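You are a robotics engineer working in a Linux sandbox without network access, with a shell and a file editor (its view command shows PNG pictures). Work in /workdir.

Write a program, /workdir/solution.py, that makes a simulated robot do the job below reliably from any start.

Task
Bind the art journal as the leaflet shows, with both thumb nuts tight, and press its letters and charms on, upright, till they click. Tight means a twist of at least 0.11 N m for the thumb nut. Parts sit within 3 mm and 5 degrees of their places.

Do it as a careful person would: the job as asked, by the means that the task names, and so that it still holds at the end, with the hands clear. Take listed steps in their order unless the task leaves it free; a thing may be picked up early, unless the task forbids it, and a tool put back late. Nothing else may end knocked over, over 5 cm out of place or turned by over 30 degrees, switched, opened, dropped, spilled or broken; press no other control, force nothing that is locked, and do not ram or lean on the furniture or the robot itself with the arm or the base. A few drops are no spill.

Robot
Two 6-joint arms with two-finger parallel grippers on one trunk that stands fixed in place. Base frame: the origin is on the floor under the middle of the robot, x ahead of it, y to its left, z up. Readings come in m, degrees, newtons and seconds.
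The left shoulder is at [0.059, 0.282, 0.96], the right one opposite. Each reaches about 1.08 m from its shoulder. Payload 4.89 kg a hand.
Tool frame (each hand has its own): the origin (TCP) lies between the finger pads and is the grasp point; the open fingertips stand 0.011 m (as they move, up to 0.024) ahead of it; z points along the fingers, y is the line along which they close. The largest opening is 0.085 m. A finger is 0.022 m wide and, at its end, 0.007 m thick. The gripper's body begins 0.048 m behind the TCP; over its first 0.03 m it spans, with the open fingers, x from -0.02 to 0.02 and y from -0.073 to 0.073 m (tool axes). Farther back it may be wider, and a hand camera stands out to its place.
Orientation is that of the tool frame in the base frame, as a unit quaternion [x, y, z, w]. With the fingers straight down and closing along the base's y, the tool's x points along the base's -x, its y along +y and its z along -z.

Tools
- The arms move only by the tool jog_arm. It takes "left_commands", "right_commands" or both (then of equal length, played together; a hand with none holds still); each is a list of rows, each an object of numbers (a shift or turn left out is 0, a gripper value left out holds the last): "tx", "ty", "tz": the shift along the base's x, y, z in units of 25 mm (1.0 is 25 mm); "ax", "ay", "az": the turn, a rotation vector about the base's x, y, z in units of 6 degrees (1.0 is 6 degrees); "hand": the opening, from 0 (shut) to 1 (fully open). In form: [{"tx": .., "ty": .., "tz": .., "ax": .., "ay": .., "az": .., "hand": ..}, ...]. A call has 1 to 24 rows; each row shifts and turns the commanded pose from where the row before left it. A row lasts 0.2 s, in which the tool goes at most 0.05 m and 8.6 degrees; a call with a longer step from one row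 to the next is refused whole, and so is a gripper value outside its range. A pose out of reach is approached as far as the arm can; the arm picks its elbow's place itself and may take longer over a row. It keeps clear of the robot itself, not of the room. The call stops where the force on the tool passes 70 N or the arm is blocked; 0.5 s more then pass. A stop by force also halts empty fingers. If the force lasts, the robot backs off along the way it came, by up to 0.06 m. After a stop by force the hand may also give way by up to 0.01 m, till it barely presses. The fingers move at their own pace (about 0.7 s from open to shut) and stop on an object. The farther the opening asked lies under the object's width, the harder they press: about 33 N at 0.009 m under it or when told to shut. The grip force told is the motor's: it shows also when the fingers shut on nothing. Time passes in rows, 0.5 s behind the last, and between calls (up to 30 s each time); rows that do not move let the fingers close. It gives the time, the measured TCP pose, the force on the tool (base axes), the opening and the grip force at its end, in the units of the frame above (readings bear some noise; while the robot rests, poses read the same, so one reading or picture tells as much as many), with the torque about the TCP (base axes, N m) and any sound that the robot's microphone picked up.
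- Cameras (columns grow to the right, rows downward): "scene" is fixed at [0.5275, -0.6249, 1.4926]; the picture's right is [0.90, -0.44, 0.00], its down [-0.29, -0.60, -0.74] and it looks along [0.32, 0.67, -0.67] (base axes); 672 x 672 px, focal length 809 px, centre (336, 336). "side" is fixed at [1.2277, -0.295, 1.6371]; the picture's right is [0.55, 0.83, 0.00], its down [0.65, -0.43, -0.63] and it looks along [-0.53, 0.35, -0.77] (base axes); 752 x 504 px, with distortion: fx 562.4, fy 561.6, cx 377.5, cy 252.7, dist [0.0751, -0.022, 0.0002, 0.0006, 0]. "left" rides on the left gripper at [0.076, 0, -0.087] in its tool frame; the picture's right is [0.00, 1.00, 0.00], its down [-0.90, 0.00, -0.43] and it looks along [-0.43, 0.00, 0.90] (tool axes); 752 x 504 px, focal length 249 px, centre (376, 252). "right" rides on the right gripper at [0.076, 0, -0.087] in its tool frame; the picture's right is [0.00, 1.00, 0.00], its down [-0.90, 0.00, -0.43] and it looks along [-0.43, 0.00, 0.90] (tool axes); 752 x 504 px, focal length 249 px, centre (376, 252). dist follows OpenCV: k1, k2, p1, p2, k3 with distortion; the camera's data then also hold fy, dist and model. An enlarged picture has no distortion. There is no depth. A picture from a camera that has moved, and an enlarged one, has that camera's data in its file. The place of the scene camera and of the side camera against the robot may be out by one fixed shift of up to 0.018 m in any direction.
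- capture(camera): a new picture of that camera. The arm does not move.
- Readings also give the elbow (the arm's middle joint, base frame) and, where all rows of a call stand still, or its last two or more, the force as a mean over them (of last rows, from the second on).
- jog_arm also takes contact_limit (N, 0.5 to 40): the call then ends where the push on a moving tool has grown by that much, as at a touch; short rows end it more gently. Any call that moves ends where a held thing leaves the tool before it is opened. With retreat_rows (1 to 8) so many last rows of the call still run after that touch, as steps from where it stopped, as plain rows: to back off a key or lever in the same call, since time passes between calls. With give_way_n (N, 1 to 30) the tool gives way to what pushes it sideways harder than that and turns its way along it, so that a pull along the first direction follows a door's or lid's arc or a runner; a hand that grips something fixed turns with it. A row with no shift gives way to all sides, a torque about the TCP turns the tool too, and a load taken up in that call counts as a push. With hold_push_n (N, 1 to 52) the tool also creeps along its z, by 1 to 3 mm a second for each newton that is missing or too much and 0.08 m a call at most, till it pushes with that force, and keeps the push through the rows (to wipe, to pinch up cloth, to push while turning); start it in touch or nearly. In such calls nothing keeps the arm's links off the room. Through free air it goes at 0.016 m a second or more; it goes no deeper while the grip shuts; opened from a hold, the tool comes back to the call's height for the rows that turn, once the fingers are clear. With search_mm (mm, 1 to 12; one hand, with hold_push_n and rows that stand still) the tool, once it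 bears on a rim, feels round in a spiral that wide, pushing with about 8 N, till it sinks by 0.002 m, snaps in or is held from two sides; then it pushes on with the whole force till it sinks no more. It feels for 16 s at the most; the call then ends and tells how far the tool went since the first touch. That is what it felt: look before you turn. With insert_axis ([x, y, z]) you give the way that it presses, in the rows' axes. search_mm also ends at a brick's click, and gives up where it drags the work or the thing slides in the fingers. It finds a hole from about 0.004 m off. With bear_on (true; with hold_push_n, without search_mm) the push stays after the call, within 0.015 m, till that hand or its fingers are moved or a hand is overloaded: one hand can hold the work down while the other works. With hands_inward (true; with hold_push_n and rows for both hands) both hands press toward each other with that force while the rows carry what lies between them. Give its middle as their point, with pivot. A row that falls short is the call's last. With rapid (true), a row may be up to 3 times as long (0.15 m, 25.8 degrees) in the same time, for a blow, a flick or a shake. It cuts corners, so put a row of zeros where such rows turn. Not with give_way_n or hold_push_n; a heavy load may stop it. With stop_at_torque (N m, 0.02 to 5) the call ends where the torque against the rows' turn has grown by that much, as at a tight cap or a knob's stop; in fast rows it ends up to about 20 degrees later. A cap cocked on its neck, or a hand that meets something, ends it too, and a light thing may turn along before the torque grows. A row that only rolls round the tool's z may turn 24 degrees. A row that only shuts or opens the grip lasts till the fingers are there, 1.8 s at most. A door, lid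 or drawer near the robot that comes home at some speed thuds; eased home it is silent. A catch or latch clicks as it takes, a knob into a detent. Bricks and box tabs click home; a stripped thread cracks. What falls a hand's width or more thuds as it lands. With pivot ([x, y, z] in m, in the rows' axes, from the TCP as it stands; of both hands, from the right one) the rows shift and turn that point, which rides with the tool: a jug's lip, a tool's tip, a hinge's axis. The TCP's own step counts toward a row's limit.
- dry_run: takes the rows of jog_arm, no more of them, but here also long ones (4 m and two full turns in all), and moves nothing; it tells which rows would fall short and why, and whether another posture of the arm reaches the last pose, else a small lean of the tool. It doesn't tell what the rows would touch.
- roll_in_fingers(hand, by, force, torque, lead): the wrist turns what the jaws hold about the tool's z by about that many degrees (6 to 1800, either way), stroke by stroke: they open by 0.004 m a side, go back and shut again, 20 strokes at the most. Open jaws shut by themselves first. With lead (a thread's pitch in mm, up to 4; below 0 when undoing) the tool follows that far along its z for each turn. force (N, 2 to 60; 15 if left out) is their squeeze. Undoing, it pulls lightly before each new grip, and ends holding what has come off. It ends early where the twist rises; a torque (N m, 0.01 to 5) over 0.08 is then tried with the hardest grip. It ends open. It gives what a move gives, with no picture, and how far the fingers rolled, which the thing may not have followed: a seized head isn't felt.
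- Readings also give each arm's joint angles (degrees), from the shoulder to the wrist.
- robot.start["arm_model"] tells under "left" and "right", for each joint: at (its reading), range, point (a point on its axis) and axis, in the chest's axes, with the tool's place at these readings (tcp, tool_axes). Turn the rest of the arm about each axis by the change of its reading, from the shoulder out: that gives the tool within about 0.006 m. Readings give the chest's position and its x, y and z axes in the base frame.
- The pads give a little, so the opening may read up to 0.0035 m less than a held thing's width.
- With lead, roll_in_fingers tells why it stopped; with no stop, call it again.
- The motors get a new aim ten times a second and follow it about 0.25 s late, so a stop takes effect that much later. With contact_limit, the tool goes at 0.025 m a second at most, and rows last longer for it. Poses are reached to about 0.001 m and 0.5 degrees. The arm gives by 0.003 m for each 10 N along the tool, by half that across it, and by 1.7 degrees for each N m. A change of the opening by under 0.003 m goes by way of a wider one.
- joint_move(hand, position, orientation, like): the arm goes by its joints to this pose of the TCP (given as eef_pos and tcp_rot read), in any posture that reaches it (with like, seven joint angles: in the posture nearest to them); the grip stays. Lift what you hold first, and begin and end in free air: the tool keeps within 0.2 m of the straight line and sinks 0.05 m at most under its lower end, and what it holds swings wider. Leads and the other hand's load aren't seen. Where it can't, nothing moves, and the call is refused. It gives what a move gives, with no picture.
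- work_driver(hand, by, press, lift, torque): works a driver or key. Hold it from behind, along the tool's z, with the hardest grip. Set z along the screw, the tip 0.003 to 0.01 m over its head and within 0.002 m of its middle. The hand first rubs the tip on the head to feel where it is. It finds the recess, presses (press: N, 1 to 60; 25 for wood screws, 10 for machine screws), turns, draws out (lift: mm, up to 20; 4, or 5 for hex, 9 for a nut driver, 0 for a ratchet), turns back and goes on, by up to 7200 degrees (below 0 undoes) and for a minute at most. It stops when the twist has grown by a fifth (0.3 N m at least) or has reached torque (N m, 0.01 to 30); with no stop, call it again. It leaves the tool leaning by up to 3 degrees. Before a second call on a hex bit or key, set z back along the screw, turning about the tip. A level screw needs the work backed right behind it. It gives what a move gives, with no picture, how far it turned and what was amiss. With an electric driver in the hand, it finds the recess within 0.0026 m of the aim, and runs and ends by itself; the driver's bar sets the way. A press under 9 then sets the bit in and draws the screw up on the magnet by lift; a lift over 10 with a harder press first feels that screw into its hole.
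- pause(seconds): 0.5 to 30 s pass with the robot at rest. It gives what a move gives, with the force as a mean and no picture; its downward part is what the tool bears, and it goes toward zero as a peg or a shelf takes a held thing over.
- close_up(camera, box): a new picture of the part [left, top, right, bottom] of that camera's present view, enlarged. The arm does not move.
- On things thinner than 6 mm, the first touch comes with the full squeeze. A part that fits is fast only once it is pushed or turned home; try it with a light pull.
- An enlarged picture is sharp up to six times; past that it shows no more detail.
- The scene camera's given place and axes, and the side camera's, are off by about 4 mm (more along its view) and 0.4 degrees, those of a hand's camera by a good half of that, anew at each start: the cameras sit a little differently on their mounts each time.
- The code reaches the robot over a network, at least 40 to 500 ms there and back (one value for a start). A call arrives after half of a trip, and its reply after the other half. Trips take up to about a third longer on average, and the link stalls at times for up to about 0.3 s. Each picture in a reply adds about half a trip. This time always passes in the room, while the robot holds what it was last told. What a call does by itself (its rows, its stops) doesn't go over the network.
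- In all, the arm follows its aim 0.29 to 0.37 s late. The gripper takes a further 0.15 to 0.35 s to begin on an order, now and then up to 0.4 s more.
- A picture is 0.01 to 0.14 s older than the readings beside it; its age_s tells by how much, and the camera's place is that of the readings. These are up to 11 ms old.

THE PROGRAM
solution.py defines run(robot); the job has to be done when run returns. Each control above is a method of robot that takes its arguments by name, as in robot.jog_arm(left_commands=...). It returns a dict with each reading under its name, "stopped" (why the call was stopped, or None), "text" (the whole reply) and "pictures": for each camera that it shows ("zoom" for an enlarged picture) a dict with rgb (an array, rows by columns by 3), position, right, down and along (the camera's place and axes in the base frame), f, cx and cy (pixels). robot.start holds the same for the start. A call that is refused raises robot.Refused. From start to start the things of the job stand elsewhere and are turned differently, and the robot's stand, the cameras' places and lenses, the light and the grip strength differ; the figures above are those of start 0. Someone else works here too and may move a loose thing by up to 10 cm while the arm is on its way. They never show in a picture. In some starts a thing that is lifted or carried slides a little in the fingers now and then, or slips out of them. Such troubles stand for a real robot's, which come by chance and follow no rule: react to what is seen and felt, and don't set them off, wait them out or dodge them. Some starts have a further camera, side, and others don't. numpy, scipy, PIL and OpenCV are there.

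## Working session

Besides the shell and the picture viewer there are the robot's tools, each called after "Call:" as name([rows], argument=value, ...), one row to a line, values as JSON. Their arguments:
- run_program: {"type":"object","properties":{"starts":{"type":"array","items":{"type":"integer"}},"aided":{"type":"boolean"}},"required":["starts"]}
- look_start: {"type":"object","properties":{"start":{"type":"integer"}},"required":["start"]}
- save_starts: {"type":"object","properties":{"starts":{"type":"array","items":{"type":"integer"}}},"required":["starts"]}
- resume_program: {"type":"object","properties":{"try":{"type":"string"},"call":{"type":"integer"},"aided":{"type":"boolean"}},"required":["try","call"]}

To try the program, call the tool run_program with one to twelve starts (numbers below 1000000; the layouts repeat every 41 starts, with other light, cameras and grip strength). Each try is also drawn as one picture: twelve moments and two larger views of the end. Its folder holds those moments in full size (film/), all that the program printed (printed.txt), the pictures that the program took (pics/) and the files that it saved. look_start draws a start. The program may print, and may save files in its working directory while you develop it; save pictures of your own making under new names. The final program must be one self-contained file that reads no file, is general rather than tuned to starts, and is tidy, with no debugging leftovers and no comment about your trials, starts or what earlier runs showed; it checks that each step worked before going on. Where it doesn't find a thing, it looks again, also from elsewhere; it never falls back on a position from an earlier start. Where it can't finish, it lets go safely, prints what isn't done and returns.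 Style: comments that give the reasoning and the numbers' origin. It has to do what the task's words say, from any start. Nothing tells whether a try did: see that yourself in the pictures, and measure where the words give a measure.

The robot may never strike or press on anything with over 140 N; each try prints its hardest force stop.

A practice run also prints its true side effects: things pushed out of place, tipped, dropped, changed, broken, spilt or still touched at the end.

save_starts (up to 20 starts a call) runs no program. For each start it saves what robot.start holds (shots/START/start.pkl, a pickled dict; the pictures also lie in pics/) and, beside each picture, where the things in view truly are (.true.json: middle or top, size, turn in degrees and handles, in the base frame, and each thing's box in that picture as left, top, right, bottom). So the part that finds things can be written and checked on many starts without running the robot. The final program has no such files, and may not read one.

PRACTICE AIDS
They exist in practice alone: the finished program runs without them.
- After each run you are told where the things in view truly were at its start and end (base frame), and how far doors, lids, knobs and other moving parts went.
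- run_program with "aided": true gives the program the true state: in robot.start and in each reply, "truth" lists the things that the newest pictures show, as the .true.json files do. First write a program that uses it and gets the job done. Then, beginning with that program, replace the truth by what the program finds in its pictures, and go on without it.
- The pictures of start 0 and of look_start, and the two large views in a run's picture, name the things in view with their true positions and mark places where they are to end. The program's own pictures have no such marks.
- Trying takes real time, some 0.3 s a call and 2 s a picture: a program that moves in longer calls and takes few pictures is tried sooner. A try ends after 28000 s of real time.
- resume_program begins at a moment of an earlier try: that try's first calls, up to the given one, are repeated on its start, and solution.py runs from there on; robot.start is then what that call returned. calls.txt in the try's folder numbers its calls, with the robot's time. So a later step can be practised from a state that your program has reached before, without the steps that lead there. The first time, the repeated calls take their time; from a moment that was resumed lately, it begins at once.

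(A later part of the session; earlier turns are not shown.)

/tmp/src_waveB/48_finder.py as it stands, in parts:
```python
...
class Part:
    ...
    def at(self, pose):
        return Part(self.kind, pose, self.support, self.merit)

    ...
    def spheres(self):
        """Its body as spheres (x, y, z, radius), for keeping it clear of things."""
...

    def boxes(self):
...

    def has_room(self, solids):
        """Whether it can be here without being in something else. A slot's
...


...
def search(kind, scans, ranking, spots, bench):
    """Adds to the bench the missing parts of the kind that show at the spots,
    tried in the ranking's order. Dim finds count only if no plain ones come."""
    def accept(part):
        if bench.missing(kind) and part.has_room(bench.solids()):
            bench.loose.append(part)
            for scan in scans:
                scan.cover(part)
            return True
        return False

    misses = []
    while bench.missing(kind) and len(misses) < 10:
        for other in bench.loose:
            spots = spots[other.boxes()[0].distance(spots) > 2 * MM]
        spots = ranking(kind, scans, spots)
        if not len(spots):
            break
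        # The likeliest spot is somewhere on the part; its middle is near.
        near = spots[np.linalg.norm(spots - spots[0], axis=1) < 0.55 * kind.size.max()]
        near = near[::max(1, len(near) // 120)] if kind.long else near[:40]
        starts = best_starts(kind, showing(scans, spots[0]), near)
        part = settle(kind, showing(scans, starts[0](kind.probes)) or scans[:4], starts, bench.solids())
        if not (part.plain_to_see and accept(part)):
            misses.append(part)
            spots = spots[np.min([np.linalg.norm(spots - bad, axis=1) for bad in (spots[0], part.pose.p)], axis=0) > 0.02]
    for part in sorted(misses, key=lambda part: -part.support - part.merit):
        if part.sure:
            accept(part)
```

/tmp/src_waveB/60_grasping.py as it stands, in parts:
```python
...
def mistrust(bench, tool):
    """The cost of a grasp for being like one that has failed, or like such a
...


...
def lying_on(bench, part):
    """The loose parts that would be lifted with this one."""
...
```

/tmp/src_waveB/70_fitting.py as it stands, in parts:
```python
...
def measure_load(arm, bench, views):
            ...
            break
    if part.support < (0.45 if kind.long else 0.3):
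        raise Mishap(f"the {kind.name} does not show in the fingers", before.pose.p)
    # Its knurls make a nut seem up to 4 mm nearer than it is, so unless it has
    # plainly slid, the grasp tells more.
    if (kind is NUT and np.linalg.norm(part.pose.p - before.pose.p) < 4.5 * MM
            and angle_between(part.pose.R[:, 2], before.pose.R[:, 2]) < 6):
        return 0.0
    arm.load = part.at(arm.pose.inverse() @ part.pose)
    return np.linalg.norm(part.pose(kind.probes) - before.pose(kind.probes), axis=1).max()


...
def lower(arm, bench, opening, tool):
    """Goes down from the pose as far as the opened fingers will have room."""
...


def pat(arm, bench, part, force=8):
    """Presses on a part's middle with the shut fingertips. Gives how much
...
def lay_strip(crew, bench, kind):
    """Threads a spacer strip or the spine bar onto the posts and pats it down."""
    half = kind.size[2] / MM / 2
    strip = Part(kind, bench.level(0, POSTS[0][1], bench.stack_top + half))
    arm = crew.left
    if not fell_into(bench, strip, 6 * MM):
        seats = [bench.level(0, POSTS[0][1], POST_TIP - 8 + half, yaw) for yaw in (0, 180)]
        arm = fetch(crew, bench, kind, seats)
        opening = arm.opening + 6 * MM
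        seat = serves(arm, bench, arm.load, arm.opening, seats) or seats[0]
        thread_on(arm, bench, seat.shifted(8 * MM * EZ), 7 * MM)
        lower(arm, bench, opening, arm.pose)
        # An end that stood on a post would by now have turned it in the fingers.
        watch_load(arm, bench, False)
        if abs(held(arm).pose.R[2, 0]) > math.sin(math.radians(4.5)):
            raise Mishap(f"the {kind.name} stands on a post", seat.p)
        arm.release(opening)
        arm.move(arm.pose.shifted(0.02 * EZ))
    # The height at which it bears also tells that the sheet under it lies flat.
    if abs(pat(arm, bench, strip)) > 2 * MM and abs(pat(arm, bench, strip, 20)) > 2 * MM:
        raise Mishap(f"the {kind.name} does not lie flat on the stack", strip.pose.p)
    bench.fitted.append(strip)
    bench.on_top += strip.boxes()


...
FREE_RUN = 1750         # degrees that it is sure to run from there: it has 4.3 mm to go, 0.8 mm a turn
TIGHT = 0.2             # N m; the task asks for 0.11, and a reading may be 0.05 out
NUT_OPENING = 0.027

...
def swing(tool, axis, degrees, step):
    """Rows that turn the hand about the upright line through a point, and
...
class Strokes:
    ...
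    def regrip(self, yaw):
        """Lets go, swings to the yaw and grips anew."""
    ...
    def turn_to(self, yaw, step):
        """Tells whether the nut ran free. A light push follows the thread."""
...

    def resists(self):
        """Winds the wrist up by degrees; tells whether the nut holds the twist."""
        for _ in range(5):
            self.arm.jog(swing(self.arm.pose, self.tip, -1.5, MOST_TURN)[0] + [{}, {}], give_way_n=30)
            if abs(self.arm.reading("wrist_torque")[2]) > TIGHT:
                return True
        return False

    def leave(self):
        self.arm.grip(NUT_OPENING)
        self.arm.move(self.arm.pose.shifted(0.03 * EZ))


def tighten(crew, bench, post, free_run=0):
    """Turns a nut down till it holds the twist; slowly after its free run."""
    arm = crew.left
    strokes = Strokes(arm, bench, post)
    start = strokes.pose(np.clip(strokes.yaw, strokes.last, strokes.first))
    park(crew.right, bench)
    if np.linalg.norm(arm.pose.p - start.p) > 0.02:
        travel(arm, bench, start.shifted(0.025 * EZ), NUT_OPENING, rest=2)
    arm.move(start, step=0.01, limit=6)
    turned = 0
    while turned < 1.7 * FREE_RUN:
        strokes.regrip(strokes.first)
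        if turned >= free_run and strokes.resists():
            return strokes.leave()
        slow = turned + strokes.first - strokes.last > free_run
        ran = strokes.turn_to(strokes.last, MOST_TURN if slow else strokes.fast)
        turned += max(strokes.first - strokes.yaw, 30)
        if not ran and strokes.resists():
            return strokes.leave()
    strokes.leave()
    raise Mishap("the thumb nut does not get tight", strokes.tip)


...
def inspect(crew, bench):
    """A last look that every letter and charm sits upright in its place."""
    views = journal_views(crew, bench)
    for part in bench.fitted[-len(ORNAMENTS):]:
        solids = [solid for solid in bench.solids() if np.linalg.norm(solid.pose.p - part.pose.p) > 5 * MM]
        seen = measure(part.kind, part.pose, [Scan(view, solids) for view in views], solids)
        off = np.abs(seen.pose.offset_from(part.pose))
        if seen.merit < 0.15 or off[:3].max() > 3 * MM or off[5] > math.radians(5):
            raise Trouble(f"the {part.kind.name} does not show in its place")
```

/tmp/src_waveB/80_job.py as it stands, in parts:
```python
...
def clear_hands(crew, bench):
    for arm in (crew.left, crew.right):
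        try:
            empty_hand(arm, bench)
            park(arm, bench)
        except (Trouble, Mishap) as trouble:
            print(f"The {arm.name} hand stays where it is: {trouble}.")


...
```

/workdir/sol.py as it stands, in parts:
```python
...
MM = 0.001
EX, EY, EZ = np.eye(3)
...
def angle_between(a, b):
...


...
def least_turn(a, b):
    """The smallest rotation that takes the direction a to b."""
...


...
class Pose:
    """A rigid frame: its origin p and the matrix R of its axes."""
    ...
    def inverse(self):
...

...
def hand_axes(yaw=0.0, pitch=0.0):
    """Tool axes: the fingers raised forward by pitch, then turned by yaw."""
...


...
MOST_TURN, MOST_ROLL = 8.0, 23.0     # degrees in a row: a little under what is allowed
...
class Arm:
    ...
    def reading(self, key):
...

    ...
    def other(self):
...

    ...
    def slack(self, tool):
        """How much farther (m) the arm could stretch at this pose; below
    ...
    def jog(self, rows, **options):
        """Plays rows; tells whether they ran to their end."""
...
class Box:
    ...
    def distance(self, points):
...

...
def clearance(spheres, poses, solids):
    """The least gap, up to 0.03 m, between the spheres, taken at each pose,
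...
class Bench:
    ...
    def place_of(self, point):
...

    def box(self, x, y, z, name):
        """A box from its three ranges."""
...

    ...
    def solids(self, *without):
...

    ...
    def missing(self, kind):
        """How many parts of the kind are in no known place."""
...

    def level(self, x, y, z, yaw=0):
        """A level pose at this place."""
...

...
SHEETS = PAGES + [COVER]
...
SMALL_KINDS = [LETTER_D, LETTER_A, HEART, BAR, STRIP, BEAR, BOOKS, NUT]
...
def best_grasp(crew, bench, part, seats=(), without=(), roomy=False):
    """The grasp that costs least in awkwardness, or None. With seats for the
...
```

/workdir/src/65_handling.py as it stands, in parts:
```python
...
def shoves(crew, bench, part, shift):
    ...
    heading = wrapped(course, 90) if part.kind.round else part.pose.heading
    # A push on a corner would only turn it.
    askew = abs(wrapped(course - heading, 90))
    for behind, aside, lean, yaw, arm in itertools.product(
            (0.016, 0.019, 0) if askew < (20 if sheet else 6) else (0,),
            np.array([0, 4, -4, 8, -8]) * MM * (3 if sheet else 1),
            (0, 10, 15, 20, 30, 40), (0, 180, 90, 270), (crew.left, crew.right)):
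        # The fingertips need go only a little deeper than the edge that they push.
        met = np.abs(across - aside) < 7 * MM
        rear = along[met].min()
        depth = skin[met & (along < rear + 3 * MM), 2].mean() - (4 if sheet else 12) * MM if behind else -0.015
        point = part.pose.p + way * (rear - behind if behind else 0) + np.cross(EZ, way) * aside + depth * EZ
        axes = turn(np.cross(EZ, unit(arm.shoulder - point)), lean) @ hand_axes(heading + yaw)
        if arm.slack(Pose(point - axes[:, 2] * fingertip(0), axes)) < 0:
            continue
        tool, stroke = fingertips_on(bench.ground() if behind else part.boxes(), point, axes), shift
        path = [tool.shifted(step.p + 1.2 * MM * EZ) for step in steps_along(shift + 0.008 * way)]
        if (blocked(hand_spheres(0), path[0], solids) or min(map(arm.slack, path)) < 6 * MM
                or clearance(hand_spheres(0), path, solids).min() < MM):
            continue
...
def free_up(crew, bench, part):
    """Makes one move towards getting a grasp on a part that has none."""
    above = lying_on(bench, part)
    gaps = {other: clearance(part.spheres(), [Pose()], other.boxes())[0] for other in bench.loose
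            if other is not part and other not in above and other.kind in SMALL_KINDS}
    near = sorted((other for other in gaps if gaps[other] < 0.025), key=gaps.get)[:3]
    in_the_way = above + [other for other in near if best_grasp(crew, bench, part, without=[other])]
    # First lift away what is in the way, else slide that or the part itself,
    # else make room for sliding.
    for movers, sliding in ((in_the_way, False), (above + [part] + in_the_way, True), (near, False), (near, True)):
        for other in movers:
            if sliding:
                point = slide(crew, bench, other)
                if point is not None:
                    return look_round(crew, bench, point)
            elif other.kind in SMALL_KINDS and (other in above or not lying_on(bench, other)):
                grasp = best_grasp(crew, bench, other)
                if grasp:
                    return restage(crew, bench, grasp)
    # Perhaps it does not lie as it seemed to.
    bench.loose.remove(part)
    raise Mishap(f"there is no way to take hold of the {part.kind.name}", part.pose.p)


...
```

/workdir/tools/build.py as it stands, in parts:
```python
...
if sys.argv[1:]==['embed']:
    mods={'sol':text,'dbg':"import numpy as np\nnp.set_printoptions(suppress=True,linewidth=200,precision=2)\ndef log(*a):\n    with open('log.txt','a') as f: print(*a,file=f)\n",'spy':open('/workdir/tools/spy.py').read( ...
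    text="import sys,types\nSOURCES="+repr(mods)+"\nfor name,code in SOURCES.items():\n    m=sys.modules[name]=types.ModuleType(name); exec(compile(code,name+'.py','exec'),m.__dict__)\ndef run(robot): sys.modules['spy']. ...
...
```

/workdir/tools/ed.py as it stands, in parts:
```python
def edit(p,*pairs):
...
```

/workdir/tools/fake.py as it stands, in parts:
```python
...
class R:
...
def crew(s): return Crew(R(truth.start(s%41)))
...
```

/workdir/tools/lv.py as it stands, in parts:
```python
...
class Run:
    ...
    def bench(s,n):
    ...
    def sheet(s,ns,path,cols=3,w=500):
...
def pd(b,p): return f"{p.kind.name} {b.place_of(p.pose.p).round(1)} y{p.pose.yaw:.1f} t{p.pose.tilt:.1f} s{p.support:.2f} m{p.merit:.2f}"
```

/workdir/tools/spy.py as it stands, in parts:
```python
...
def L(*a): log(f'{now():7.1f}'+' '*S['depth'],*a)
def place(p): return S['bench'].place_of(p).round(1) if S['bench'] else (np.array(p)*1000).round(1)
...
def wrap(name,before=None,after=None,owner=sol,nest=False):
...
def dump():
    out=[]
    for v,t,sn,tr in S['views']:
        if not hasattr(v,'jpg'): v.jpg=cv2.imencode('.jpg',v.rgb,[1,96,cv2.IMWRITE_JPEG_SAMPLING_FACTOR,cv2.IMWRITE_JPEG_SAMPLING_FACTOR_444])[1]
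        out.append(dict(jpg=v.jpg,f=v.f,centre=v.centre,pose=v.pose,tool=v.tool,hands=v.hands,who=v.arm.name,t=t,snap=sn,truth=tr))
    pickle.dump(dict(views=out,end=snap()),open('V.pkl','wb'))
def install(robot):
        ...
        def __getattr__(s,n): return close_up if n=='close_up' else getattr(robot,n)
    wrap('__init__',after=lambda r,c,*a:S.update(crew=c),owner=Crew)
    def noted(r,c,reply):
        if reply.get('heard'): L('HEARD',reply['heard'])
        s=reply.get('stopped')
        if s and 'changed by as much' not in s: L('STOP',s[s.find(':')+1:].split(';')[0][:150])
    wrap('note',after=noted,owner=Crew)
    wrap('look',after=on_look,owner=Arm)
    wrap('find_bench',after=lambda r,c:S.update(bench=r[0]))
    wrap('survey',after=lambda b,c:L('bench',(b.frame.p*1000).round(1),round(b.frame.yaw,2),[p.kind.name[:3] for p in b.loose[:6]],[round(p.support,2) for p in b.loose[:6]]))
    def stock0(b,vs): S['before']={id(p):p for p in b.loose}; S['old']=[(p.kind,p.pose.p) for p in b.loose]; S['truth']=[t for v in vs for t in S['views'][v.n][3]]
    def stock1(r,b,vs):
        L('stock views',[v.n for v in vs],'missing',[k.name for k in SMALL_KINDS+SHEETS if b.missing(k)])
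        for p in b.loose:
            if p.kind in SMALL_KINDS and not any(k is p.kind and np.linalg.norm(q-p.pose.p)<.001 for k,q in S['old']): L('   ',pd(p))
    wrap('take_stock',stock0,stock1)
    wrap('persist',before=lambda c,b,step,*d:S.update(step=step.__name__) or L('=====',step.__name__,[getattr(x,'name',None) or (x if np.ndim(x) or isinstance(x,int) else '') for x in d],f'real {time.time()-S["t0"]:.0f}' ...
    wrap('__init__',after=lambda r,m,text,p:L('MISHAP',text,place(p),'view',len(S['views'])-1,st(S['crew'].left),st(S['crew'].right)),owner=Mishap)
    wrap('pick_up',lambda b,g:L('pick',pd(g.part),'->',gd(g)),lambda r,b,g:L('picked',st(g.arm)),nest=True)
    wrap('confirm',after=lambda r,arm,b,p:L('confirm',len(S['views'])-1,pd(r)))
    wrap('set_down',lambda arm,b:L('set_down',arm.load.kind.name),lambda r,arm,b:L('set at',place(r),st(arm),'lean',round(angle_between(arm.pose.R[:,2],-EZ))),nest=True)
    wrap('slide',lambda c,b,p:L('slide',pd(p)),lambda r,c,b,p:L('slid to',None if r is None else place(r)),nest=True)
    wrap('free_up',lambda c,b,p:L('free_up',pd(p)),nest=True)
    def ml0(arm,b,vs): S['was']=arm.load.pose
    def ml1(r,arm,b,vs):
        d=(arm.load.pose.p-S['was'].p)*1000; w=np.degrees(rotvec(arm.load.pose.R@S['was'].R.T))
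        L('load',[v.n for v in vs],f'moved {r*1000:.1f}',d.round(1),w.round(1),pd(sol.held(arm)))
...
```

```bash
cd /workdir; for s in 52 28; do awk "/press_ornament \['letter A/{p=1} /letter D', -50, -34/{p=0} p" runs/025_start$s/log.txt | sed 's/ T\[[^]]*\]//g; s/  */ /g' | cut -c1-170; done; awk "/press_ornament \['heart/{p=1} /press_ornament \['bear/{p=0} p" runs/025_start31/log.txt | sed 's/ T\[[^]]*\]//g; s/  */ /g; s/ view .*//' | cut -c1-150
```

```text
 919.7 ===== press_ornament ['letter A', -50, -12] real 2491
 919.7 pick letter A [-22.9 -96. 5. ] y120.3 t0.0 s0.83 m0.51 -> l D c41 yaw30 lean12 o34 in[ 3. 0. 23.9]
 927.9 confirm 93 letter A [-22.8 -95.7 5. ] y120.8 t0.0 s0.78 m0.56
 933.0 grip l p[-18.3 -98.8 27.6] F[-1.0, -1.0, 0.6] w22.8/35.6
 934.8 picked l p[-18.3 -98.7 51.9] F[0.3, 0.4, -0.3] w22.5/35.1
 939.6 load [94] moved 1.0 [-0.2 0.2 0.4] [ 1.6 -0.8 -2.8] letter A [-51.3 -12.7 85.7] y2.1 t1.6 s0.70 m0.49
 943.1 aligned [-52. -12.1 82.5] want [-51.4 -12.1 82.2] yaw -0.0 tilt 0.3
 944.4 touch l p[-52.6 -14.7 101.9] F[1.1, 1.1, 0.5] w22.5/36.1 short [-0.4 0.3 -6.9]
 951.1 STOP it sank and bears again, or is held from two sides
 951.1 push 2 False l p[-49.8 -14.7 99.6] F[-2.2, -0.2, 2.7] w22.5/35.8 yaw -94
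 951.1 felt on [-49.1 -12.4 76.1] mouth [-51.4 -12.1 79.2]
 953.1 HEARD snap
 953.1 push 6 True l p[-50.6 -14.9 96.9] F[-9.8, 1.2, 19.1] w22.2/35.9 yaw -94
 867.7 ===== press_ornament ['letter A', -50, -12] real 2657
 867.7 pick letter A [-113.4 156.2 2.5] y18.2 t29.6 s0.78 m0.63 -> l D c32 yaw-72 lean30 o32 in[ 3. 0. 21.4]
 875.9 confirm 60 letter A [-115.3 157. 2.5] y14.9 t29.6 s0.65 m0.49
 881.4 grip l p[-125.4 154.8 21.6] F[-0.1, -0.3, -0.4] w22.4/39.7
 883.4 picked l p[-125.7 154.6 46.4] F[0.0, -0.4, 0.8] w22.4/40.3
 887.0 load [61] moved 1.7 [-0.8 0.1 1. ] [ 1.3 0.8 -2.5] letter A [-51.1 -13.1 83.3] y1.6 t1.3 s0.83 m0.46
 889.6 aligned [-52. -11.6 81.7] want [-51.4 -11.9 81.7] yaw -0.1 tilt 0.2
 891.2 HEARD snap
 891.2 touch l p[-51.9 -12.7 98.5] F[1.5, -0.3, -0.1] w22.0/40.2 short [-1. 0.2 -5.2]
 891.2 felt on [-51. -11.8 75.9] mouth [-51.4 -11.9 78.7]
 1000.8 ===== press_ornament ['heart charm', 54, 8] real 3031
 1000.8 pick heart charm [120.3 366.6 -4. ] y16.4 t0.0 s0.87 m0.55 -> l D c22 yaw0 lean5 o32 in[-3. 0. 22.2]
 1009.0 confirm 76 heart charm [120.3 366.3 -4. ] y16.7 t0.0 s0.81 m0.68
 1012.2 touch l p[114.2 366.6 23.9] F[0.2, -0.5, -1.0] w31.9/0.1 short [ 1.2 -0.3 -6. ]
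 1013.9 MISHAP the fingers do not get round the heart charm [120.3 366.3 -4. ]
 1021.5 stock views [77, 78, 79] missing []
 1021.5 heart charm [120.5 366.6 -4. ] y15.4 t0.0 s0.93 m0.61
 1021.5 pick heart charm [120.5 366.6 -4. ] y15.4 t0.0 s0.93 m0.61 -> l D c30 yaw30 lean5 o32 in[ 6. 0. 21.5]
 1026.4 confirm 80 heart charm [120.3 366.3 -4. ] y15.9 t0.0 s0.79 m0.65
 1029.5 touch l p[123. 368.2 24.2] F[0.2, -1.1, 2.5] w31.7/0.0 short [ 0.8 0.2 -6.3]
 1031.2 MISHAP the fingers do not get round the heart charm [120.3 366.3 -4. ]
 1039.2 stock views [81, 82, 83] missing []
 1039.2 heart charm [120.2 366.7 -4. ] y15.8 t0.0 s0.93 m0.60
 1039.2 pick heart charm [120.2 366.7 -4. ] y15.8 t0.0 s0.93 m0.60 -> l D c66 yaw165 lean5 o27 in[ 0. 0. 22.]
 1047.5 confirm 84 heart charm [120.2 366.3 -4. ] y15.3 t0.0 s0.82 m0.66
 1050.6 touch l p[116.7 366.4 24.4] F[0.1, -0.3, 1.4] w27.1/0.0 short [ 1.6 0.4 -6.5]
 1052.2 MISHAP the fingers do not get round the heart charm [120.2 366.3 -4. ]
 1064.2 stock views [85, 86, 87] missing []
 1064.2 heart charm [120.3 366.8 -4. ] y15.7 t0.0 s0.91 m0.60
 1064.2 pick heart charm [120.3 366.8 -4. ] y15.7 t0.0 s0.91 m0.60 -> l D c67 yaw-150 lean5 o32 in[-6. -0. 21.5]
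 1074.3 confirm 88 heart charm [120.4 366.2 -4. ] y15.7 t0.0 s0.74 m0.54
 1077.5 touch l p[123.7 368.4 23.9] F[0.1, -0.1, 1.0] w32.0/0.0 short [ 0.3 -0.1 -6. ]
 1079.1 MISHAP the fingers do not get round the heart charm [120.4 366.2 -4. ]
 1088.5 stock views [89, 90, 91] missing []
 1088.5 heart charm [120.3 366.8 -4. ] y15.1 t0.0 s0.93 m0.59
 1088.5 pick heart charm [120.3 366.8 -4. ] y15.1 t0.0 s0.93 m0.59 -> l restage c82 yaw0 lean0 o32 in[ 6. 0. 19.5]
 1094.3 confirm 92 heart charm [120.3 366.2 -4. ] y15.4 t0.0 s0.89 m0.62
 1099.1 grip l p[126.3 366.7 15.3] F[-0.5, 0.2, 0.2] w21.8/24.8
 1101.0 picked l p[126.3 366.8 39.6] F[-0.6, -0.3, -0.8] w21.8/24.5
 1101.0 set_down heart charm
 1106.1 touch l p[-24.9 319.3 24.2] F[-0.2, -0.2, 0.9] w21.8/24.7 short [ 0.7 -0.9 -3.2]
 1109.3 set at [-30. 320. 5.] l p[-25. 319.3 68.7] F[0.1, -0.6, -0.1] w31.9/0.1 lean 0
 1115.3 stock views [93, 94, 95] missing []
 1115.3 heart charm [-30.7 321.1 5. ] y2.0 t0.0 s0.78 m0.71
 1115.3 pick heart charm [-30.7 321.1 5. ] y2.0 t0.0 s0.78 m0.71 -> l D c11 yaw-30 lean0 o32 in[-3. 0. 21.]
 1119.7 confirm 96 heart charm [-30.6 321. 5. ] y2.1 t0.0 s0.79 m0.70
 1124.8 grip l p[-33.2 322.3 25.5] F[-0.1, 0.8, 0.1] w22.1/25.0
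 1126.6 picked l p[-32.6 322.9 50.6] F[-0.1, 0.6, 0.6] w22.1/24.5
 1131.4 load [97] moved 2.6 [-1.4 0.1 1.8] [-1.3 -0.6 3.6] heart charm [54. 4.4 83.3] y-4.1 t1.1 s0.68 m0.46
 1133.5 aligned [53.8 7. 81.8] want [53.9 6.8 82. ] yaw 0.0 tilt 0.2
 1135.1 HEARD snap
 1135.1 touch l p[51.4 8.9 95.9] F[1.6, -0.7, -2.3] w22.1/24.9 short [-0.9 0.4 -2.7]
 1135.1 felt on [54.7 6.6 73.5] mouth [53.9 6.8 79. ]
```

```bash
cd /workdir; cat src/60_grasping.py
```

```text
# ======================================================================
# Choosing a grasp
# ======================================================================

PAD_HALF_WIDTH = 11 * MM
APPROACH = 0.045        # the straight way in to a grasp, along the fingers


class Grasp:
    """How an arm can take a part: the tool's pose, the opening on the way in
    and once shut, and the load as it will sit in the fingers. A direct grasp
    also serves to fit the part."""

    def __init__(self, arm, part, tool, opening, width, load, direct, cost):
        self.arm, self.part, self.tool, self.opening, self.width = arm, part, tool, opening, width
        self.load, self.direct, self.cost = load, direct, cost


def closing_lines(part):
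    """The directions in which two sides of the part lie opposite."""
    axes = part.pose.R
    if not part.kind.round:
        return list(axes.T[int(part.kind.long):])
    tilted = part.pose.tilt > 12
    level = unit(np.cross(axes[:, 2], EZ if tilted else EX))
    return [turn(axes[:, 2], degrees) @ level for degrees in range(0, 180, 30 if tilted else 15)] + [axes[:, 2]]


def hand_turnings(part, roomy):
    """Tool axes for gripping the part, each with the line that it closes on.
    The jaws follow a sloping line wholly, in part or not at all; to get at a
    part they may also slope by themselves, or take it across its corners."""
    for line in closing_lines(part):
        slope = math.degrees(math.asin(np.clip(line[2], -1, 1)))
        if abs(slope) > 60:
            continue
        ways = [(0, 0)] + [(share * slope, 0) for share in (0.5, 1) if 3 < abs(share * slope) < 40]
        if not part.kind.round and abs(slope) < 12:
            ways += [(more, 0) for more in (6, -6, 12, -12)] + [(0, 45)] * (not part.kind.long and not roomy)
        for (kept, across), sign in itertools.product(ways, (1, -1)):
            level = turn(EZ, across) @ unit(line * (1, 1, 0))
            y = sign * (level * math.cos(math.radians(kept)) + EZ * math.sin(math.radians(kept)))
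            for lean in (0, 5, -5, 10, -10, 15, -15, 22, -22, 30, -30, 40, -40):
                if abs(lean) <= 15 or not roomy:
                    z = turn(y, lean) @ unit(y * y[2] - EZ)
                    yield np.c_[np.cross(y, z), y, z], sign * line


def between_pads(points):
    return points[np.abs(points[:, 0]) <= PAD_HALF_WIDTH]


def as_gripped(part, tool, line):
    """The part, with its pose in the tool frame, once the jaws have shut on
    it. They centre it, and square it up unless it lies far askew."""
    pose = tool.inverse() @ part.pose
    if angle_between(line, tool.R[:, 1]) < 16:
        pose = Pose(pose.p, least_turn(line @ tool.R, EY) @ pose.R)
    across = between_pads(pose(part.kind.skin))[:, 1]
    return part.at(pose.shifted(-EY * (across.max() + across.min()) / 2))


def set_down_tilt(load, most_lean=40):
    """How far from level the load will be at best when it is set down."""
    lean = angle_between(load.pose.R[:, 2], -EZ)
    return max(0, (min(lean, 180 - lean) if load.kind.plain else lean) - most_lean)


def room_in_seat(bench, load, width, seat):
    """How well (m) the jaws, shut on the load, clear what is on the journal."""
    return clearance(hand_spheres(round(width / MM)), [seat @ load.pose.inverse()], bench.on_top)[0]


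def serves(arm, bench, load, width, seats):
    """The seat, of those given, in which the arm can best put the load."""
    tools = [(seat @ load.pose.inverse(), seat) for seat in seats]
    opened = hand_spheres(min(85, round(width / MM) + 5))
    for tool, seat in sorted(tools, key=lambda pair: abs(lean_and_yaw(pair[0].R)[1])):
        if (min(arm.slack(tool), arm.slack(tool.shifted(0.04 * EZ))) > 4 * MM
                and room_in_seat(bench, load, width, seat) > 1.8 * MM
                and clearance(opened, [tool], bench.ground() + bench.fixtures())[0] > 0.7 * MM):
            return seat
    return None


def mistrust(bench, tool):
    """The cost of a grasp for being like one that has failed, or like such a
    one with the hand turned half round."""
    likenesses = [tool.R[:, 1] @ failed.R[:, 1] for failed in bench.failed_grasps
                  if np.linalg.norm(tool.p - failed.p) < 8 * MM]
    return sum(50 if likeness > 0 else 25 for likeness in likenesses if abs(likeness) > 0.95)


def blocked(spheres, tool, solids):
    centres = tool(spheres[:, :3])
    return any((solid.distance(centres) - spheres[:, 3]).min() < 0.2 * MM for solid in solids)


def sink_jaws(part, axes, aside, gap, solids, headroom):
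    """How deep the jaws can go round the part. Gives the tool's pose, the
    width gripped and the share of the part's sides that the pads reach, or None.
    The fingertips keep the headroom, if any, over the part's underside."""
    skin = between_pads((part.pose(part.kind.skin) - part.pose.p) @ axes - aside * EX)
    if not len(skin):
        return None
    low, high = skin[:, 1].min(), skin[:, 1].max()
    sides = [skin[np.abs(skin[:, 1] - edge) < 1.2 * MM, 2] for edge in (low, high)]
    middle = part.pose.p + axes @ [aside, (low + high) / 2, 0]
    deepest = max(side.max() for side in sides) + MM
    if headroom is not None:
        up = part.pose.R[:, 2] @ axes
        corner = (middle - part.pose.p) @ part.pose.R[:, 2] - PAD_HALF_WIDTH * abs(up[0])
        deepest = min(deepest, (corner + part.kind.size[2] / 2 - headroom) / max(-up[2], 0.1))
    depths = np.arange(deepest, max(side.min() for side in sides) + MM, -0.5 * MM)[:30]
    bites = np.min([np.clip((depths[:, None] - side) / (1.5 * MM), 0, 1).mean(1) for side in sides], axis=0)
    width, opening = high - low, high - low + 2 * gap
    tools = [Pose(middle + axes[:, 2] * (depth - fingertip(width)), axes) for depth in depths[bites > 0.3]]
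    spheres = hand_spheres(round(opening / MM))
    if not tools or blocked(spheres, tools[-1], solids):
        return None
    free = clearance(np.vstack([spheres, hand_spheres(round(width / MM))]), tools, solids) > 0.2 * MM
    tool = tools[free.argmax()]
    way_in = [tool.shifted(-back * axes[:, 2]) for back in np.linspace(3 * MM, APPROACH, 10)]
    if not free.any() or clearance(spheres, way_in, solids).min() < 0.2 * MM:
        return None
    return tool, width, bites[free.argmax()]


def best_grasp(crew, bench, part, seats=(), without=(), roomy=False):
    """The grasp that costs least in awkwardness, or None. With seats for the
    part, direct grasps come first. Roomy asks for an easy grasp only."""
    kind = part.kind
    solids = sorted((solid for solid in bench.solids(part, *without) if solid.distance(part.pose.p) < 0.25),
                    key=lambda solid: solid.distance(part.pose.p))
    if kind in SHEETS:
        return sheet_grasp(crew, bench, part, solids, 4 * MM if roomy else 0.5 * MM)
    options = []
    for axes, line in hand_turnings(part, roomy):
        load = as_gripped(part, Pose(part.pose.p, axes), line)
        skew, lean_on_part = angle_between(line, axes[:, 1]), angle_between(load.pose.R[:, 2], -EZ)
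        cost = 0.1 * abs(lean_and_yaw(axes)[1]) + 0.5 * angle_between(axes[:, 2], -EZ) + 0.8 * skew
        asides = (0, 18, -18, 36, -36, 60, -60) if kind.long else (0, 3, -3, 6, -6)
        rough = Pose(part.pose.p - 0.02 * axes[:, 2], axes)
        arms = [arm for arm in (crew.left, crew.right) if arm.slack(rough) > -0.05 * kind.long]
        for arm, aside, gap in itertools.product(arms, asides, (5,) if roomy else (5, 2.5)):
            more = cost + 8 * (arm is crew.right) + abs(aside) * (0.4 if kind.long else 2) + 4 * (5 - gap)
            if seats and skew < 13 and lean_on_part < 33 and abs(aside) < 20:
                options.append((more + 0.6 * lean_on_part, True, arm, axes, line, aside * MM, gap * MM))
            options.append((more + 70 + set_down_tilt(load), False, arm, axes, line, aside * MM, gap * MM))
    best = None
    for cost, direct, arm, axes, line, aside, gap in sorted(options, key=lambda option: option[0]):
        if best and cost >= best.cost:
            break
        rough = Pose(part.pose.p + axes @ [aside, 0, -0.02], axes)
        if min(arm.slack(rough.shifted(shift)) for shift in (0, 0.04 * EZ, -APPROACH * axes[:, 2])) < 5 * MM:
            continue
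        # Strips are let go above their seat; the rest are held till they sit.
        sunk = sink_jaws(part, axes, aside, gap, solids, 2 * MM if direct and not kind.long else None)
        if sunk is None:
            continue
        tool, width, bite = sunk
        load = as_gripped(part, tool, line)
        cost += 60 * max(0, 0.7 - bite) + mistrust(bench, tool)
        if direct and (not best or cost < best.cost):
            seat = serves(arm, bench, load, width, seats)
            if seat is None:
                continue
            cost += 5 * max(0, 4 - room_in_seat(bench, load, width, seat) / MM)
        if not best or cost < best.cost:
            best = Grasp(arm, part, tool, width + 2 * gap, width, load, direct, cost)
            if roomy:
                break
    return best


def sheet_holds(kind):
    """Ways to hold a sheet, the best first: the tool's pose on it, the width
    gripped and the opening on the way in."""
    # By the near edge, a page together with its picture panel. The slant lets
    # the hand's body clear the table's edge while the sheet stands in the rack.
    panel = 0 if kind is COVER else 4 * MM
    width = kind.size[2] + panel
    for roll, slant, y, opening in itertools.product((0, 180), (74, 90, 60, 105, 45), (-24, 0, -34, 18), (22, 14)):
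        axes = turn(EX, 90) @ hand_axes(0, slant) @ turn(EZ, roll)
        tip = np.array([kind.overlap - kind.size[0] / 2, y * MM, panel / 2])
        yield Pose(tip - axes[:, 2] * fingertip(width), axes), width, opening * MM
    # From above, a page by the raised part of its panel: it is 68 mm wide, with
    # its middle 10.6 mm off the page's. The cover's studs give the pads no hold.
    width = 68 * MM
    for lean, yaw, x in itertools.product((0, 10, 20, 30), (0, 180), (0, -35)) if panel else ():
        axes = turn(EY, -lean) @ hand_axes(yaw)
        tip = np.array([x * MM, -10.6 * MM, kind.size[2] / 2 + 0.4 * MM + PAD_HALF_WIDTH * math.sin(math.radians(lean))])
        yield Pose(tip - axes[:, 2] * fingertip(width), axes), width, width + 12 * MM


def sheet_grasp(crew, bench, sheet, solids, margin):
    """The best hold on a sheet that is within reach here and over the posts."""
    grasps, seat = [], bench.level(0, 0, POST_TIP)
    others = [part.boxes()[0] for part in bench.loose if part is not sheet]
    for rank, (hold, width, opening) in enumerate(sheet_holds(sheet.kind)):
        tool, load = sheet.pose @ hold, sheet.at(hold.inverse())
        way_in = [tool.shifted(-back * tool.R[:, 2]) for back in np.linspace(0, APPROACH, 10)]
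        if (clearance(hand_spheres(round(opening / MM)), way_in, solids).min() < margin
                or clearance(hand_spheres(0), [seat @ hold], others)[0] < 0.01):
            continue
        for arm in (crew.right, crew.left):
            if (min(map(arm.slack, way_in + [tool.shifted(0.06 * EZ)])) > 5 * MM
                    and serves(arm, bench, load, width, [seat])):
                cost = 0.4 * rank + 10 * (arm is crew.left) + mistrust(bench, tool)
                grasps.append(Grasp(arm, sheet, tool, opening, width, load, True, cost))
        if grasps and min(grasp.cost for grasp in grasps) <= 0.4 * rank:
            break
    return min(grasps, key=lambda grasp: grasp.cost, default=None)


def lying_on(bench, part):
    """The loose parts that would be lifted with this one."""
    lifts = [Pose(EZ * height * MM) for height in (3, 5, 8, 12, 16, 20)]
    return [other for other in bench.loose if other is not part and other.pose.p[2] > part.pose.p[2] - 8 * MM
            and clearance(part.spheres(), lifts, other.boxes()).min() < -1.2 * MM]
```

```bash
cd /workdir; cat > /tmp/e.py <<'E'
import sys; sys.path.insert(0,'tools')
from ed import edit
edit('src/60_grasping.py',
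('''    """How deep the jaws can go round the part. Gives the tool's pose, the
    width gripped and the share of the part's sides that the pads reach, or None.
    The fingertips keep the headroom, if any, over the part's underside."""''',
'''    """How deep the jaws can go round the part. Gives the tool's pose, the width
    gripped and a cost for a shallow bite or a narrow way in; or None. The
    fingertips keep the headroom, if any, over the part's underside."""'''),
('''    if not free.any() or clearance(spheres, way_in, solids).min() < 0.2 * MM:
        return None
    return tool, width, bites[free.argmax()]
''','''    room = clearance(spheres, way_in, solids).min()
    if not free.any() or room < 0.2 * MM:
        return None
    return tool, width, 60 * max(0, 0.7 - bites[free.argmax()]) + 15 * max(0, 2 - room / MM)
'''),
('''        tool, width, bite = sunk
''','''        tool, width, risk = sunk
'''),
('''        cost += 60 * max(0, 0.7 - bite) + mistrust(bench, tool)
''','''        cost += risk + mistrust(bench, tool)
'''),
('''    """The loose parts that would be lifted with this one."""''','''    """The small parts that would be lifted with this one."""'''),
('''    return [other for other in bench.loose if other is not part and other.pose.p[2] > part.pose.p[2] - 8 * MM
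            and clearance(part.spheres(), lifts, other.boxes()).min() < -1.2 * MM]''',
'''    return [other for other in bench.loose
            if other is not part and other.kind in SMALL_KINDS and other.pose.p[2] > part.pose.p[2] - 8 * MM
            and clearance(part.spheres(), lifts, other.boxes()).min() < -1.2 * MM]'''))
edit('src/65_handling.py',
('''        met = np.abs(across - aside) < 7 * MM
        rear''','''        met = np.abs(across - aside) < 7 * MM
        if not met.any():
            continue
        rear'''),
('''            elif other.kind in SMALL_KINDS and (other in above or not lying_on(bench, other)):''',
'''            elif other in above or not lying_on(bench, other):'''))
edit('src/48_finder.py',
('''        if bench.missing(kind) and part.has_room(bench.solids()):
''','''        if bench.missing(kind) and part.has_room(bench.solids()) and stack.distance(part.pose.p) > 0:
'''),
('''    misses = []
    while bench.missing(kind)''','''    # The stack's striped sides look like a strip on edge, but none can rest there.
    stack = bench.box((-85, 85), (-64, 64), (30, bench.stack_top - 3), "")
    misses = []
    while bench.missing(kind)'''))
edit('src/70_fitting.py',
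('''    arm.load = part.at(arm.pose.inverse() @ part.pose)
''','''    pose = arm.pose.inverse() @ part.pose
    if not (kind.long or kind.oval):
        # The pads hold a square tile squarer than a picture can tell.
        side = max(np.r_[pose.R.T, -pose.R.T], key=lambda axis: axis[1])
        if angle_between(side, EY) < 6:
            pose = Pose(pose.p, least_turn(side, side * (0, 1, 1)) @ pose.R)
    arm.load = part.at(pose)
'''),
('''    # The height at which it bears also tells that the sheet under it lies flat.
    if abs(pat(arm, bench, strip)) > 2 * MM and abs(pat(arm, bench, strip, 20)) > 2 * MM:
        raise''','''    # The height at which it bears also tells that the sheet under it lies flat.
    # The stack gives by up to 2 mm; with a strip missing it would be 4.4 mm lower.
    if not any(-4 * MM < pat(arm, bench, strip, force) < 2 * MM for force in (8, 20)):
        bench.loose.append(strip)
        raise'''),
('''TIGHT = 0.2             # N m; the task asks for 0.11, and a reading may be 0.05 out
''','''# N m. The task asks for 0.11, and a reading may be 0.05 out. Much more would
# squeeze the spine so that the cover's fore edge rises.
TIGHT = 0.18
'''),
('''        """Winds the wrist up by degrees; tells whether the nut holds the twist."""
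        for _ in range(5):
            self.arm.jog(swing(self.arm.pose, self.tip, -1.5, MOST_TURN)[0] + [{}, {}], give_way_n=30)
            if abs(self.arm.reading("wrist_torque")[2]) > TIGHT:
                return True
        return False
''','''        """Winds the wrist up by degrees; tells whether the nut holds the twist.
        The pads may first slip by 22 degrees, from one knurl to the next."""
        for _ in range(24):
            self.arm.jog(swing(self.arm.pose, self.tip, -1.5, MOST_TURN)[0] + [{}, {}], give_way_n=30)
            if self.arm.reading("wrist_torque")[2] > TIGHT:
                return True
            if self.yaw < self.last - 3.5:
                break
        return False
'''),
('''    turned = 0
    while turned < 1.7 * FREE_RUN:
        strokes.regrip(strokes.first)
        if turned >= free_run and strokes.resists():
            return strokes.leave()
        slow = turned + strokes.first - strokes.last > free_run
        ran = strokes.turn_to(strokes.last, MOST_TURN if slow else strokes.fast)
        turned += max(strokes.first - strokes.yaw, 30)
        if not ran and strokes.resists():
            return strokes.leave()
''','''    turned, snug = 0, not free_run
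    while turned < 1.7 * FREE_RUN:
        strokes.regrip(strokes.first)
        if snug and strokes.resists():
            return strokes.leave()
        # A stop takes effect late, so the twist overshoots the more, the faster it turns.
        slow = turned + strokes.first - strokes.last > free_run
        snug = not strokes.turn_to(strokes.last, 5 if slow else strokes.fast)
        turned += max(strokes.first - strokes.yaw, 30)
        if snug and strokes.resists():
            return strokes.leave()
'''),
('''    """A last look that every letter and charm sits upright in its place."""''',
'''    """A last look that every letter and charm sits upright in its place. Their
    clicks have told that they are down."""'''),
('''off[:3].max() > 3 * MM''','''off[:2].max() > 3 * MM'''))
edit('src/80_job.py',
('''    except (Trouble, Mishap) as trouble:
        print(f"Stopped''','''    except Exception as trouble:    # whatever it is, the hands must let go safely
        print(f"Stopped'''))
edit('tools/spy.py',
('''        if not hasattr(v,'jpg'): v.jpg=cv2.imencode('.jpg',v.rgb,[1,96,cv2.IMWRITE_JPEG_SAMPLING_FACTOR,cv2.IMWRITE_JPEG_SAMPLING_FACTOR_444])[1]
''','''        if not hasattr(v,'jpg'):
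            v.jpg=cv2.imencode('.jpg',v.rgb,[1,94,cv2.IMWRITE_JPEG_SAMPLING_FACTOR,cv2.IMWRITE_JPEG_SAMPLING_FACTOR_444])[1]; v.rgb=v.smooth=None
'''),
('''    wrap('pick_up',lambda''','''    wrap('recover',before=lambda *a:dump())
    wrap('clear_hands',before=lambda *a:L('clear hands'))
    wrap('pick_up',lambda'''),
('''    wrap('find_bench',after''','''    def pr(*a):
        print(*a)
        if str(a[0]).startswith('Stopped'): L(*a,traceback.format_exc()[-700:])
    sol.print=pr
    wrap('find_bench',after'''))
E
python3 /tmp/e.py && python3 tools/build.py embed; grep -h "resists" runs/02[45]*/log.txt | sed 's/.*T\[//; s/\].*//; s/,//g' | awk '$3<-0.1' | wc -l
```

```text
0
```

```bash
cd /workdir; cat tools/fake.py | head -50; cat > /tmp/a.py <<'E'
import sys; sys.path.insert(0,'tools')
import lv, fake, numpy as np, time
from sol import *
r=lv.Run('025_start33'); b=r.bench(None); c=fake.crew(33)
r.sheet([37,38,39],'view/s33.png',3,600)
p=[p for p in b.loose if 'blue' in p.kind.name][0]
print([lv.pd(b,q) for q in b.loose if q.kind in SHEETS], lying_on(b,p))
g=best_grasp(c,b,p,[b.level(0,0,60)])
print(g and (g.arm.name,g.cost,g.width,b.place_of(g.tool.p),g.tool.R.round(2)))
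print(c.right.slack(Pose(b.at(-150,-250,40),hand_axes(0,80))))
E
OMP_NUM_THREADS=1 python3 /tmp/a.py
```

```text
import sys,time,os,pickle; sys.path[:0]=['/workdir','/workdir/tools']
from sol import *; from dbg import *; import truth, sol
class R:
    def __init__(s,st): s.start=st
def crew(s): return Crew(R(truth.start(s%41)))
KINDS={k.name:k for k in SMALL_KINDS+SHEETS}
def world(s):
    f=f'/tmp/w{s}.pkl'
    if not os.path.exists(f):
        V=load(f'/workdir/runs/014_start{s}/V.pkl'); b=Bench(V['frame']); read_rack(b,V['rack']); take_stock(b,V['survey'])
        pickle.dump((b.frame,[(p.kind.name,p.pose,p.support,p.merit) for p in b.loose]),open(f,'wb'))
        print(s,'missing',[k.name for k in SMALL_KINDS if b.missing(k)],[pdesc(b,p) for p in b.loose[6:] if p.support<.62])
    fr,parts=pickle.load(open(f,'rb')); b=Bench(fr); b.rack_unseen=False; b.loose=[Part(KINDS[n],*r) for n,*r in parts]
    return crew(s),b
def seats(b,k):
    if k.long: return [b.level(0,44,76,y) for y in (0,180)]
    if k is NUT: return [b.level(40,44,89.5,y) for y in range(0,360,30)]
    return [b.level(x,y,73) for kk,x,y in ORNAMENTS if kk is k][:1]
def desc(b,g):
    if g is None: return 'NONE'
    l,y=lean_and_yaw(g.tool.R)
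    return f"{g.arm.name[0]} {'D' if g.direct else 'restage'} c{g.cost:.0f} yaw{y:.0f} lean{np.degrees(np.linalg.norm(l)):.0f} o{g.opening*1000:.0f} in{(g.load.pose.p*1000).round(1)}"
def pdesc(b,p): return f"{p.kind.name} {b.place_of(p.pose.p).round(1)} y{p.pose.yaw:.0f} t{p.pose.tilt:.0f} s{p.support:.2f} m{p.merit:.2f}"
['front cover [   0.1 -205.    54.1] y0.1 t90.0 s0.82 m0.44', 'purple page [   0.7 -294.8   53.5] y1.2 t90.2 s0.55 m0.36', 'blue page [ -88.6 -252.5   38.9] y1.6 t135.6 s0.98 m0.41'] []
('right', 4.800000000000001, np.float64(0.006), array([-160.66, -229.61,   12.89]), array([[-0.01,  0.01,  1.  ],
       [-0.71, -0.7 , -0.  ],
       [ 0.7 , -0.71,  0.01]]))
0.3639322996769322
```

View /workdir/view/s33.png

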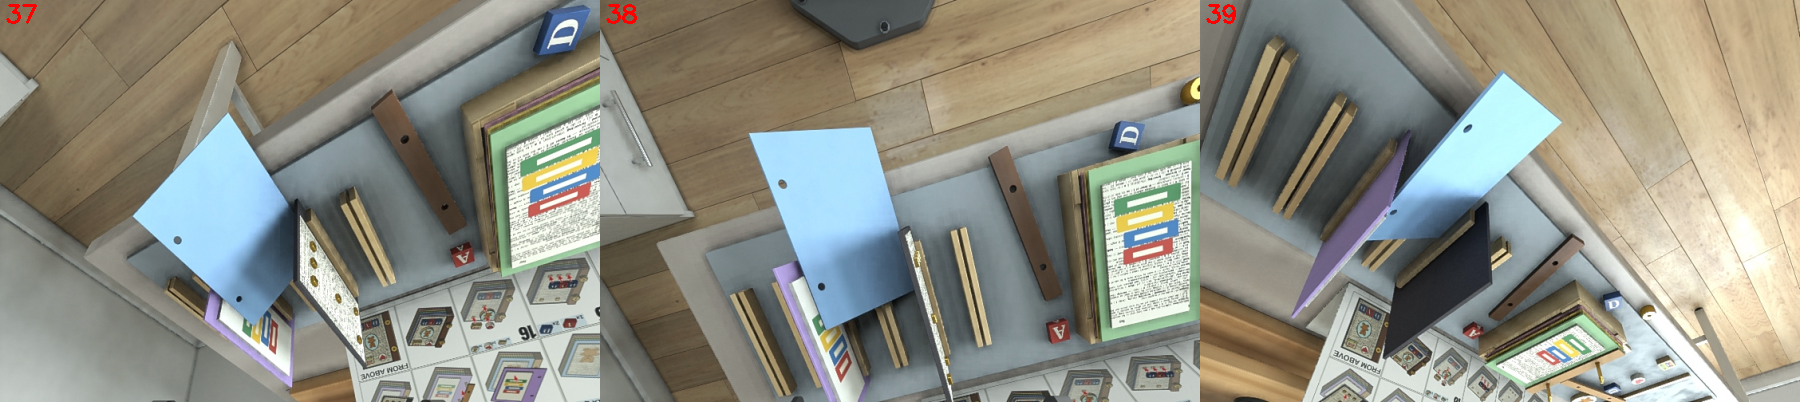

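```bash
cd /workdir; export OMP_NUM_THREADS=1; (timeout 100 python3 tools/dry.py 1 > /tmp/d1.txt 2>&1 &) ; timeout 100 python3 tools/dry.py 9 > /tmp/d9.txt 2>&1; sleep 3; tail -n 4 /tmp/d1.txt /tmp/d9.txt | cut -c1-200; grep -c " K " /tmp/d1.txt /tmp/d9.txt; python3 tools/build.py embed; head -c 100 solution.py
```

```text
==> /tmp/d1.txt <==
  heart charm [-22.6 362.1   5. ] y-168 t0 s0.84 m0.61 l D c8 yaw-75 lean0 o32 in[ 0.  0. 21.]
  bear charm [ 73.1 215.2   5. ] y1 t0 s0.67 m0.59 l D c2 yaw1 lean0 o50 in[ 0.   0.  19.3]
The journal is bound, and its letters and charms are on.
1 K [0.76 0.01] sim 739 calls 328 real 34 ['restage thumb nut', 'restage spacer strip'] [] 0

==> /tmp/d9.txt <==
  heart charm [-112.2  174.1    0.8] y7 t31 s0.73 m0.63 l D c31 yaw63 lean30 o32 in[ 0.   0.  22.9]
  bear charm [ 73.9 215.3   5. ] y-0 t0 s0.77 m0.55 l D c1 yaw-0 lean0 o50 in[ 0.   0.  19.3]
The journal is bound, and its letters and charms are on.
9 K [0.81 0.06] sim 718 calls 321 real 36 ['restage spacer strip', 'restage spacer strip'] [] 0
/tmp/d1.txt:1
/tmp/d9.txt:1
import sys,types
SOURCES={'sol': 'import functools\nimport itertools\nimport math\n\nimport cv2\nimp
```

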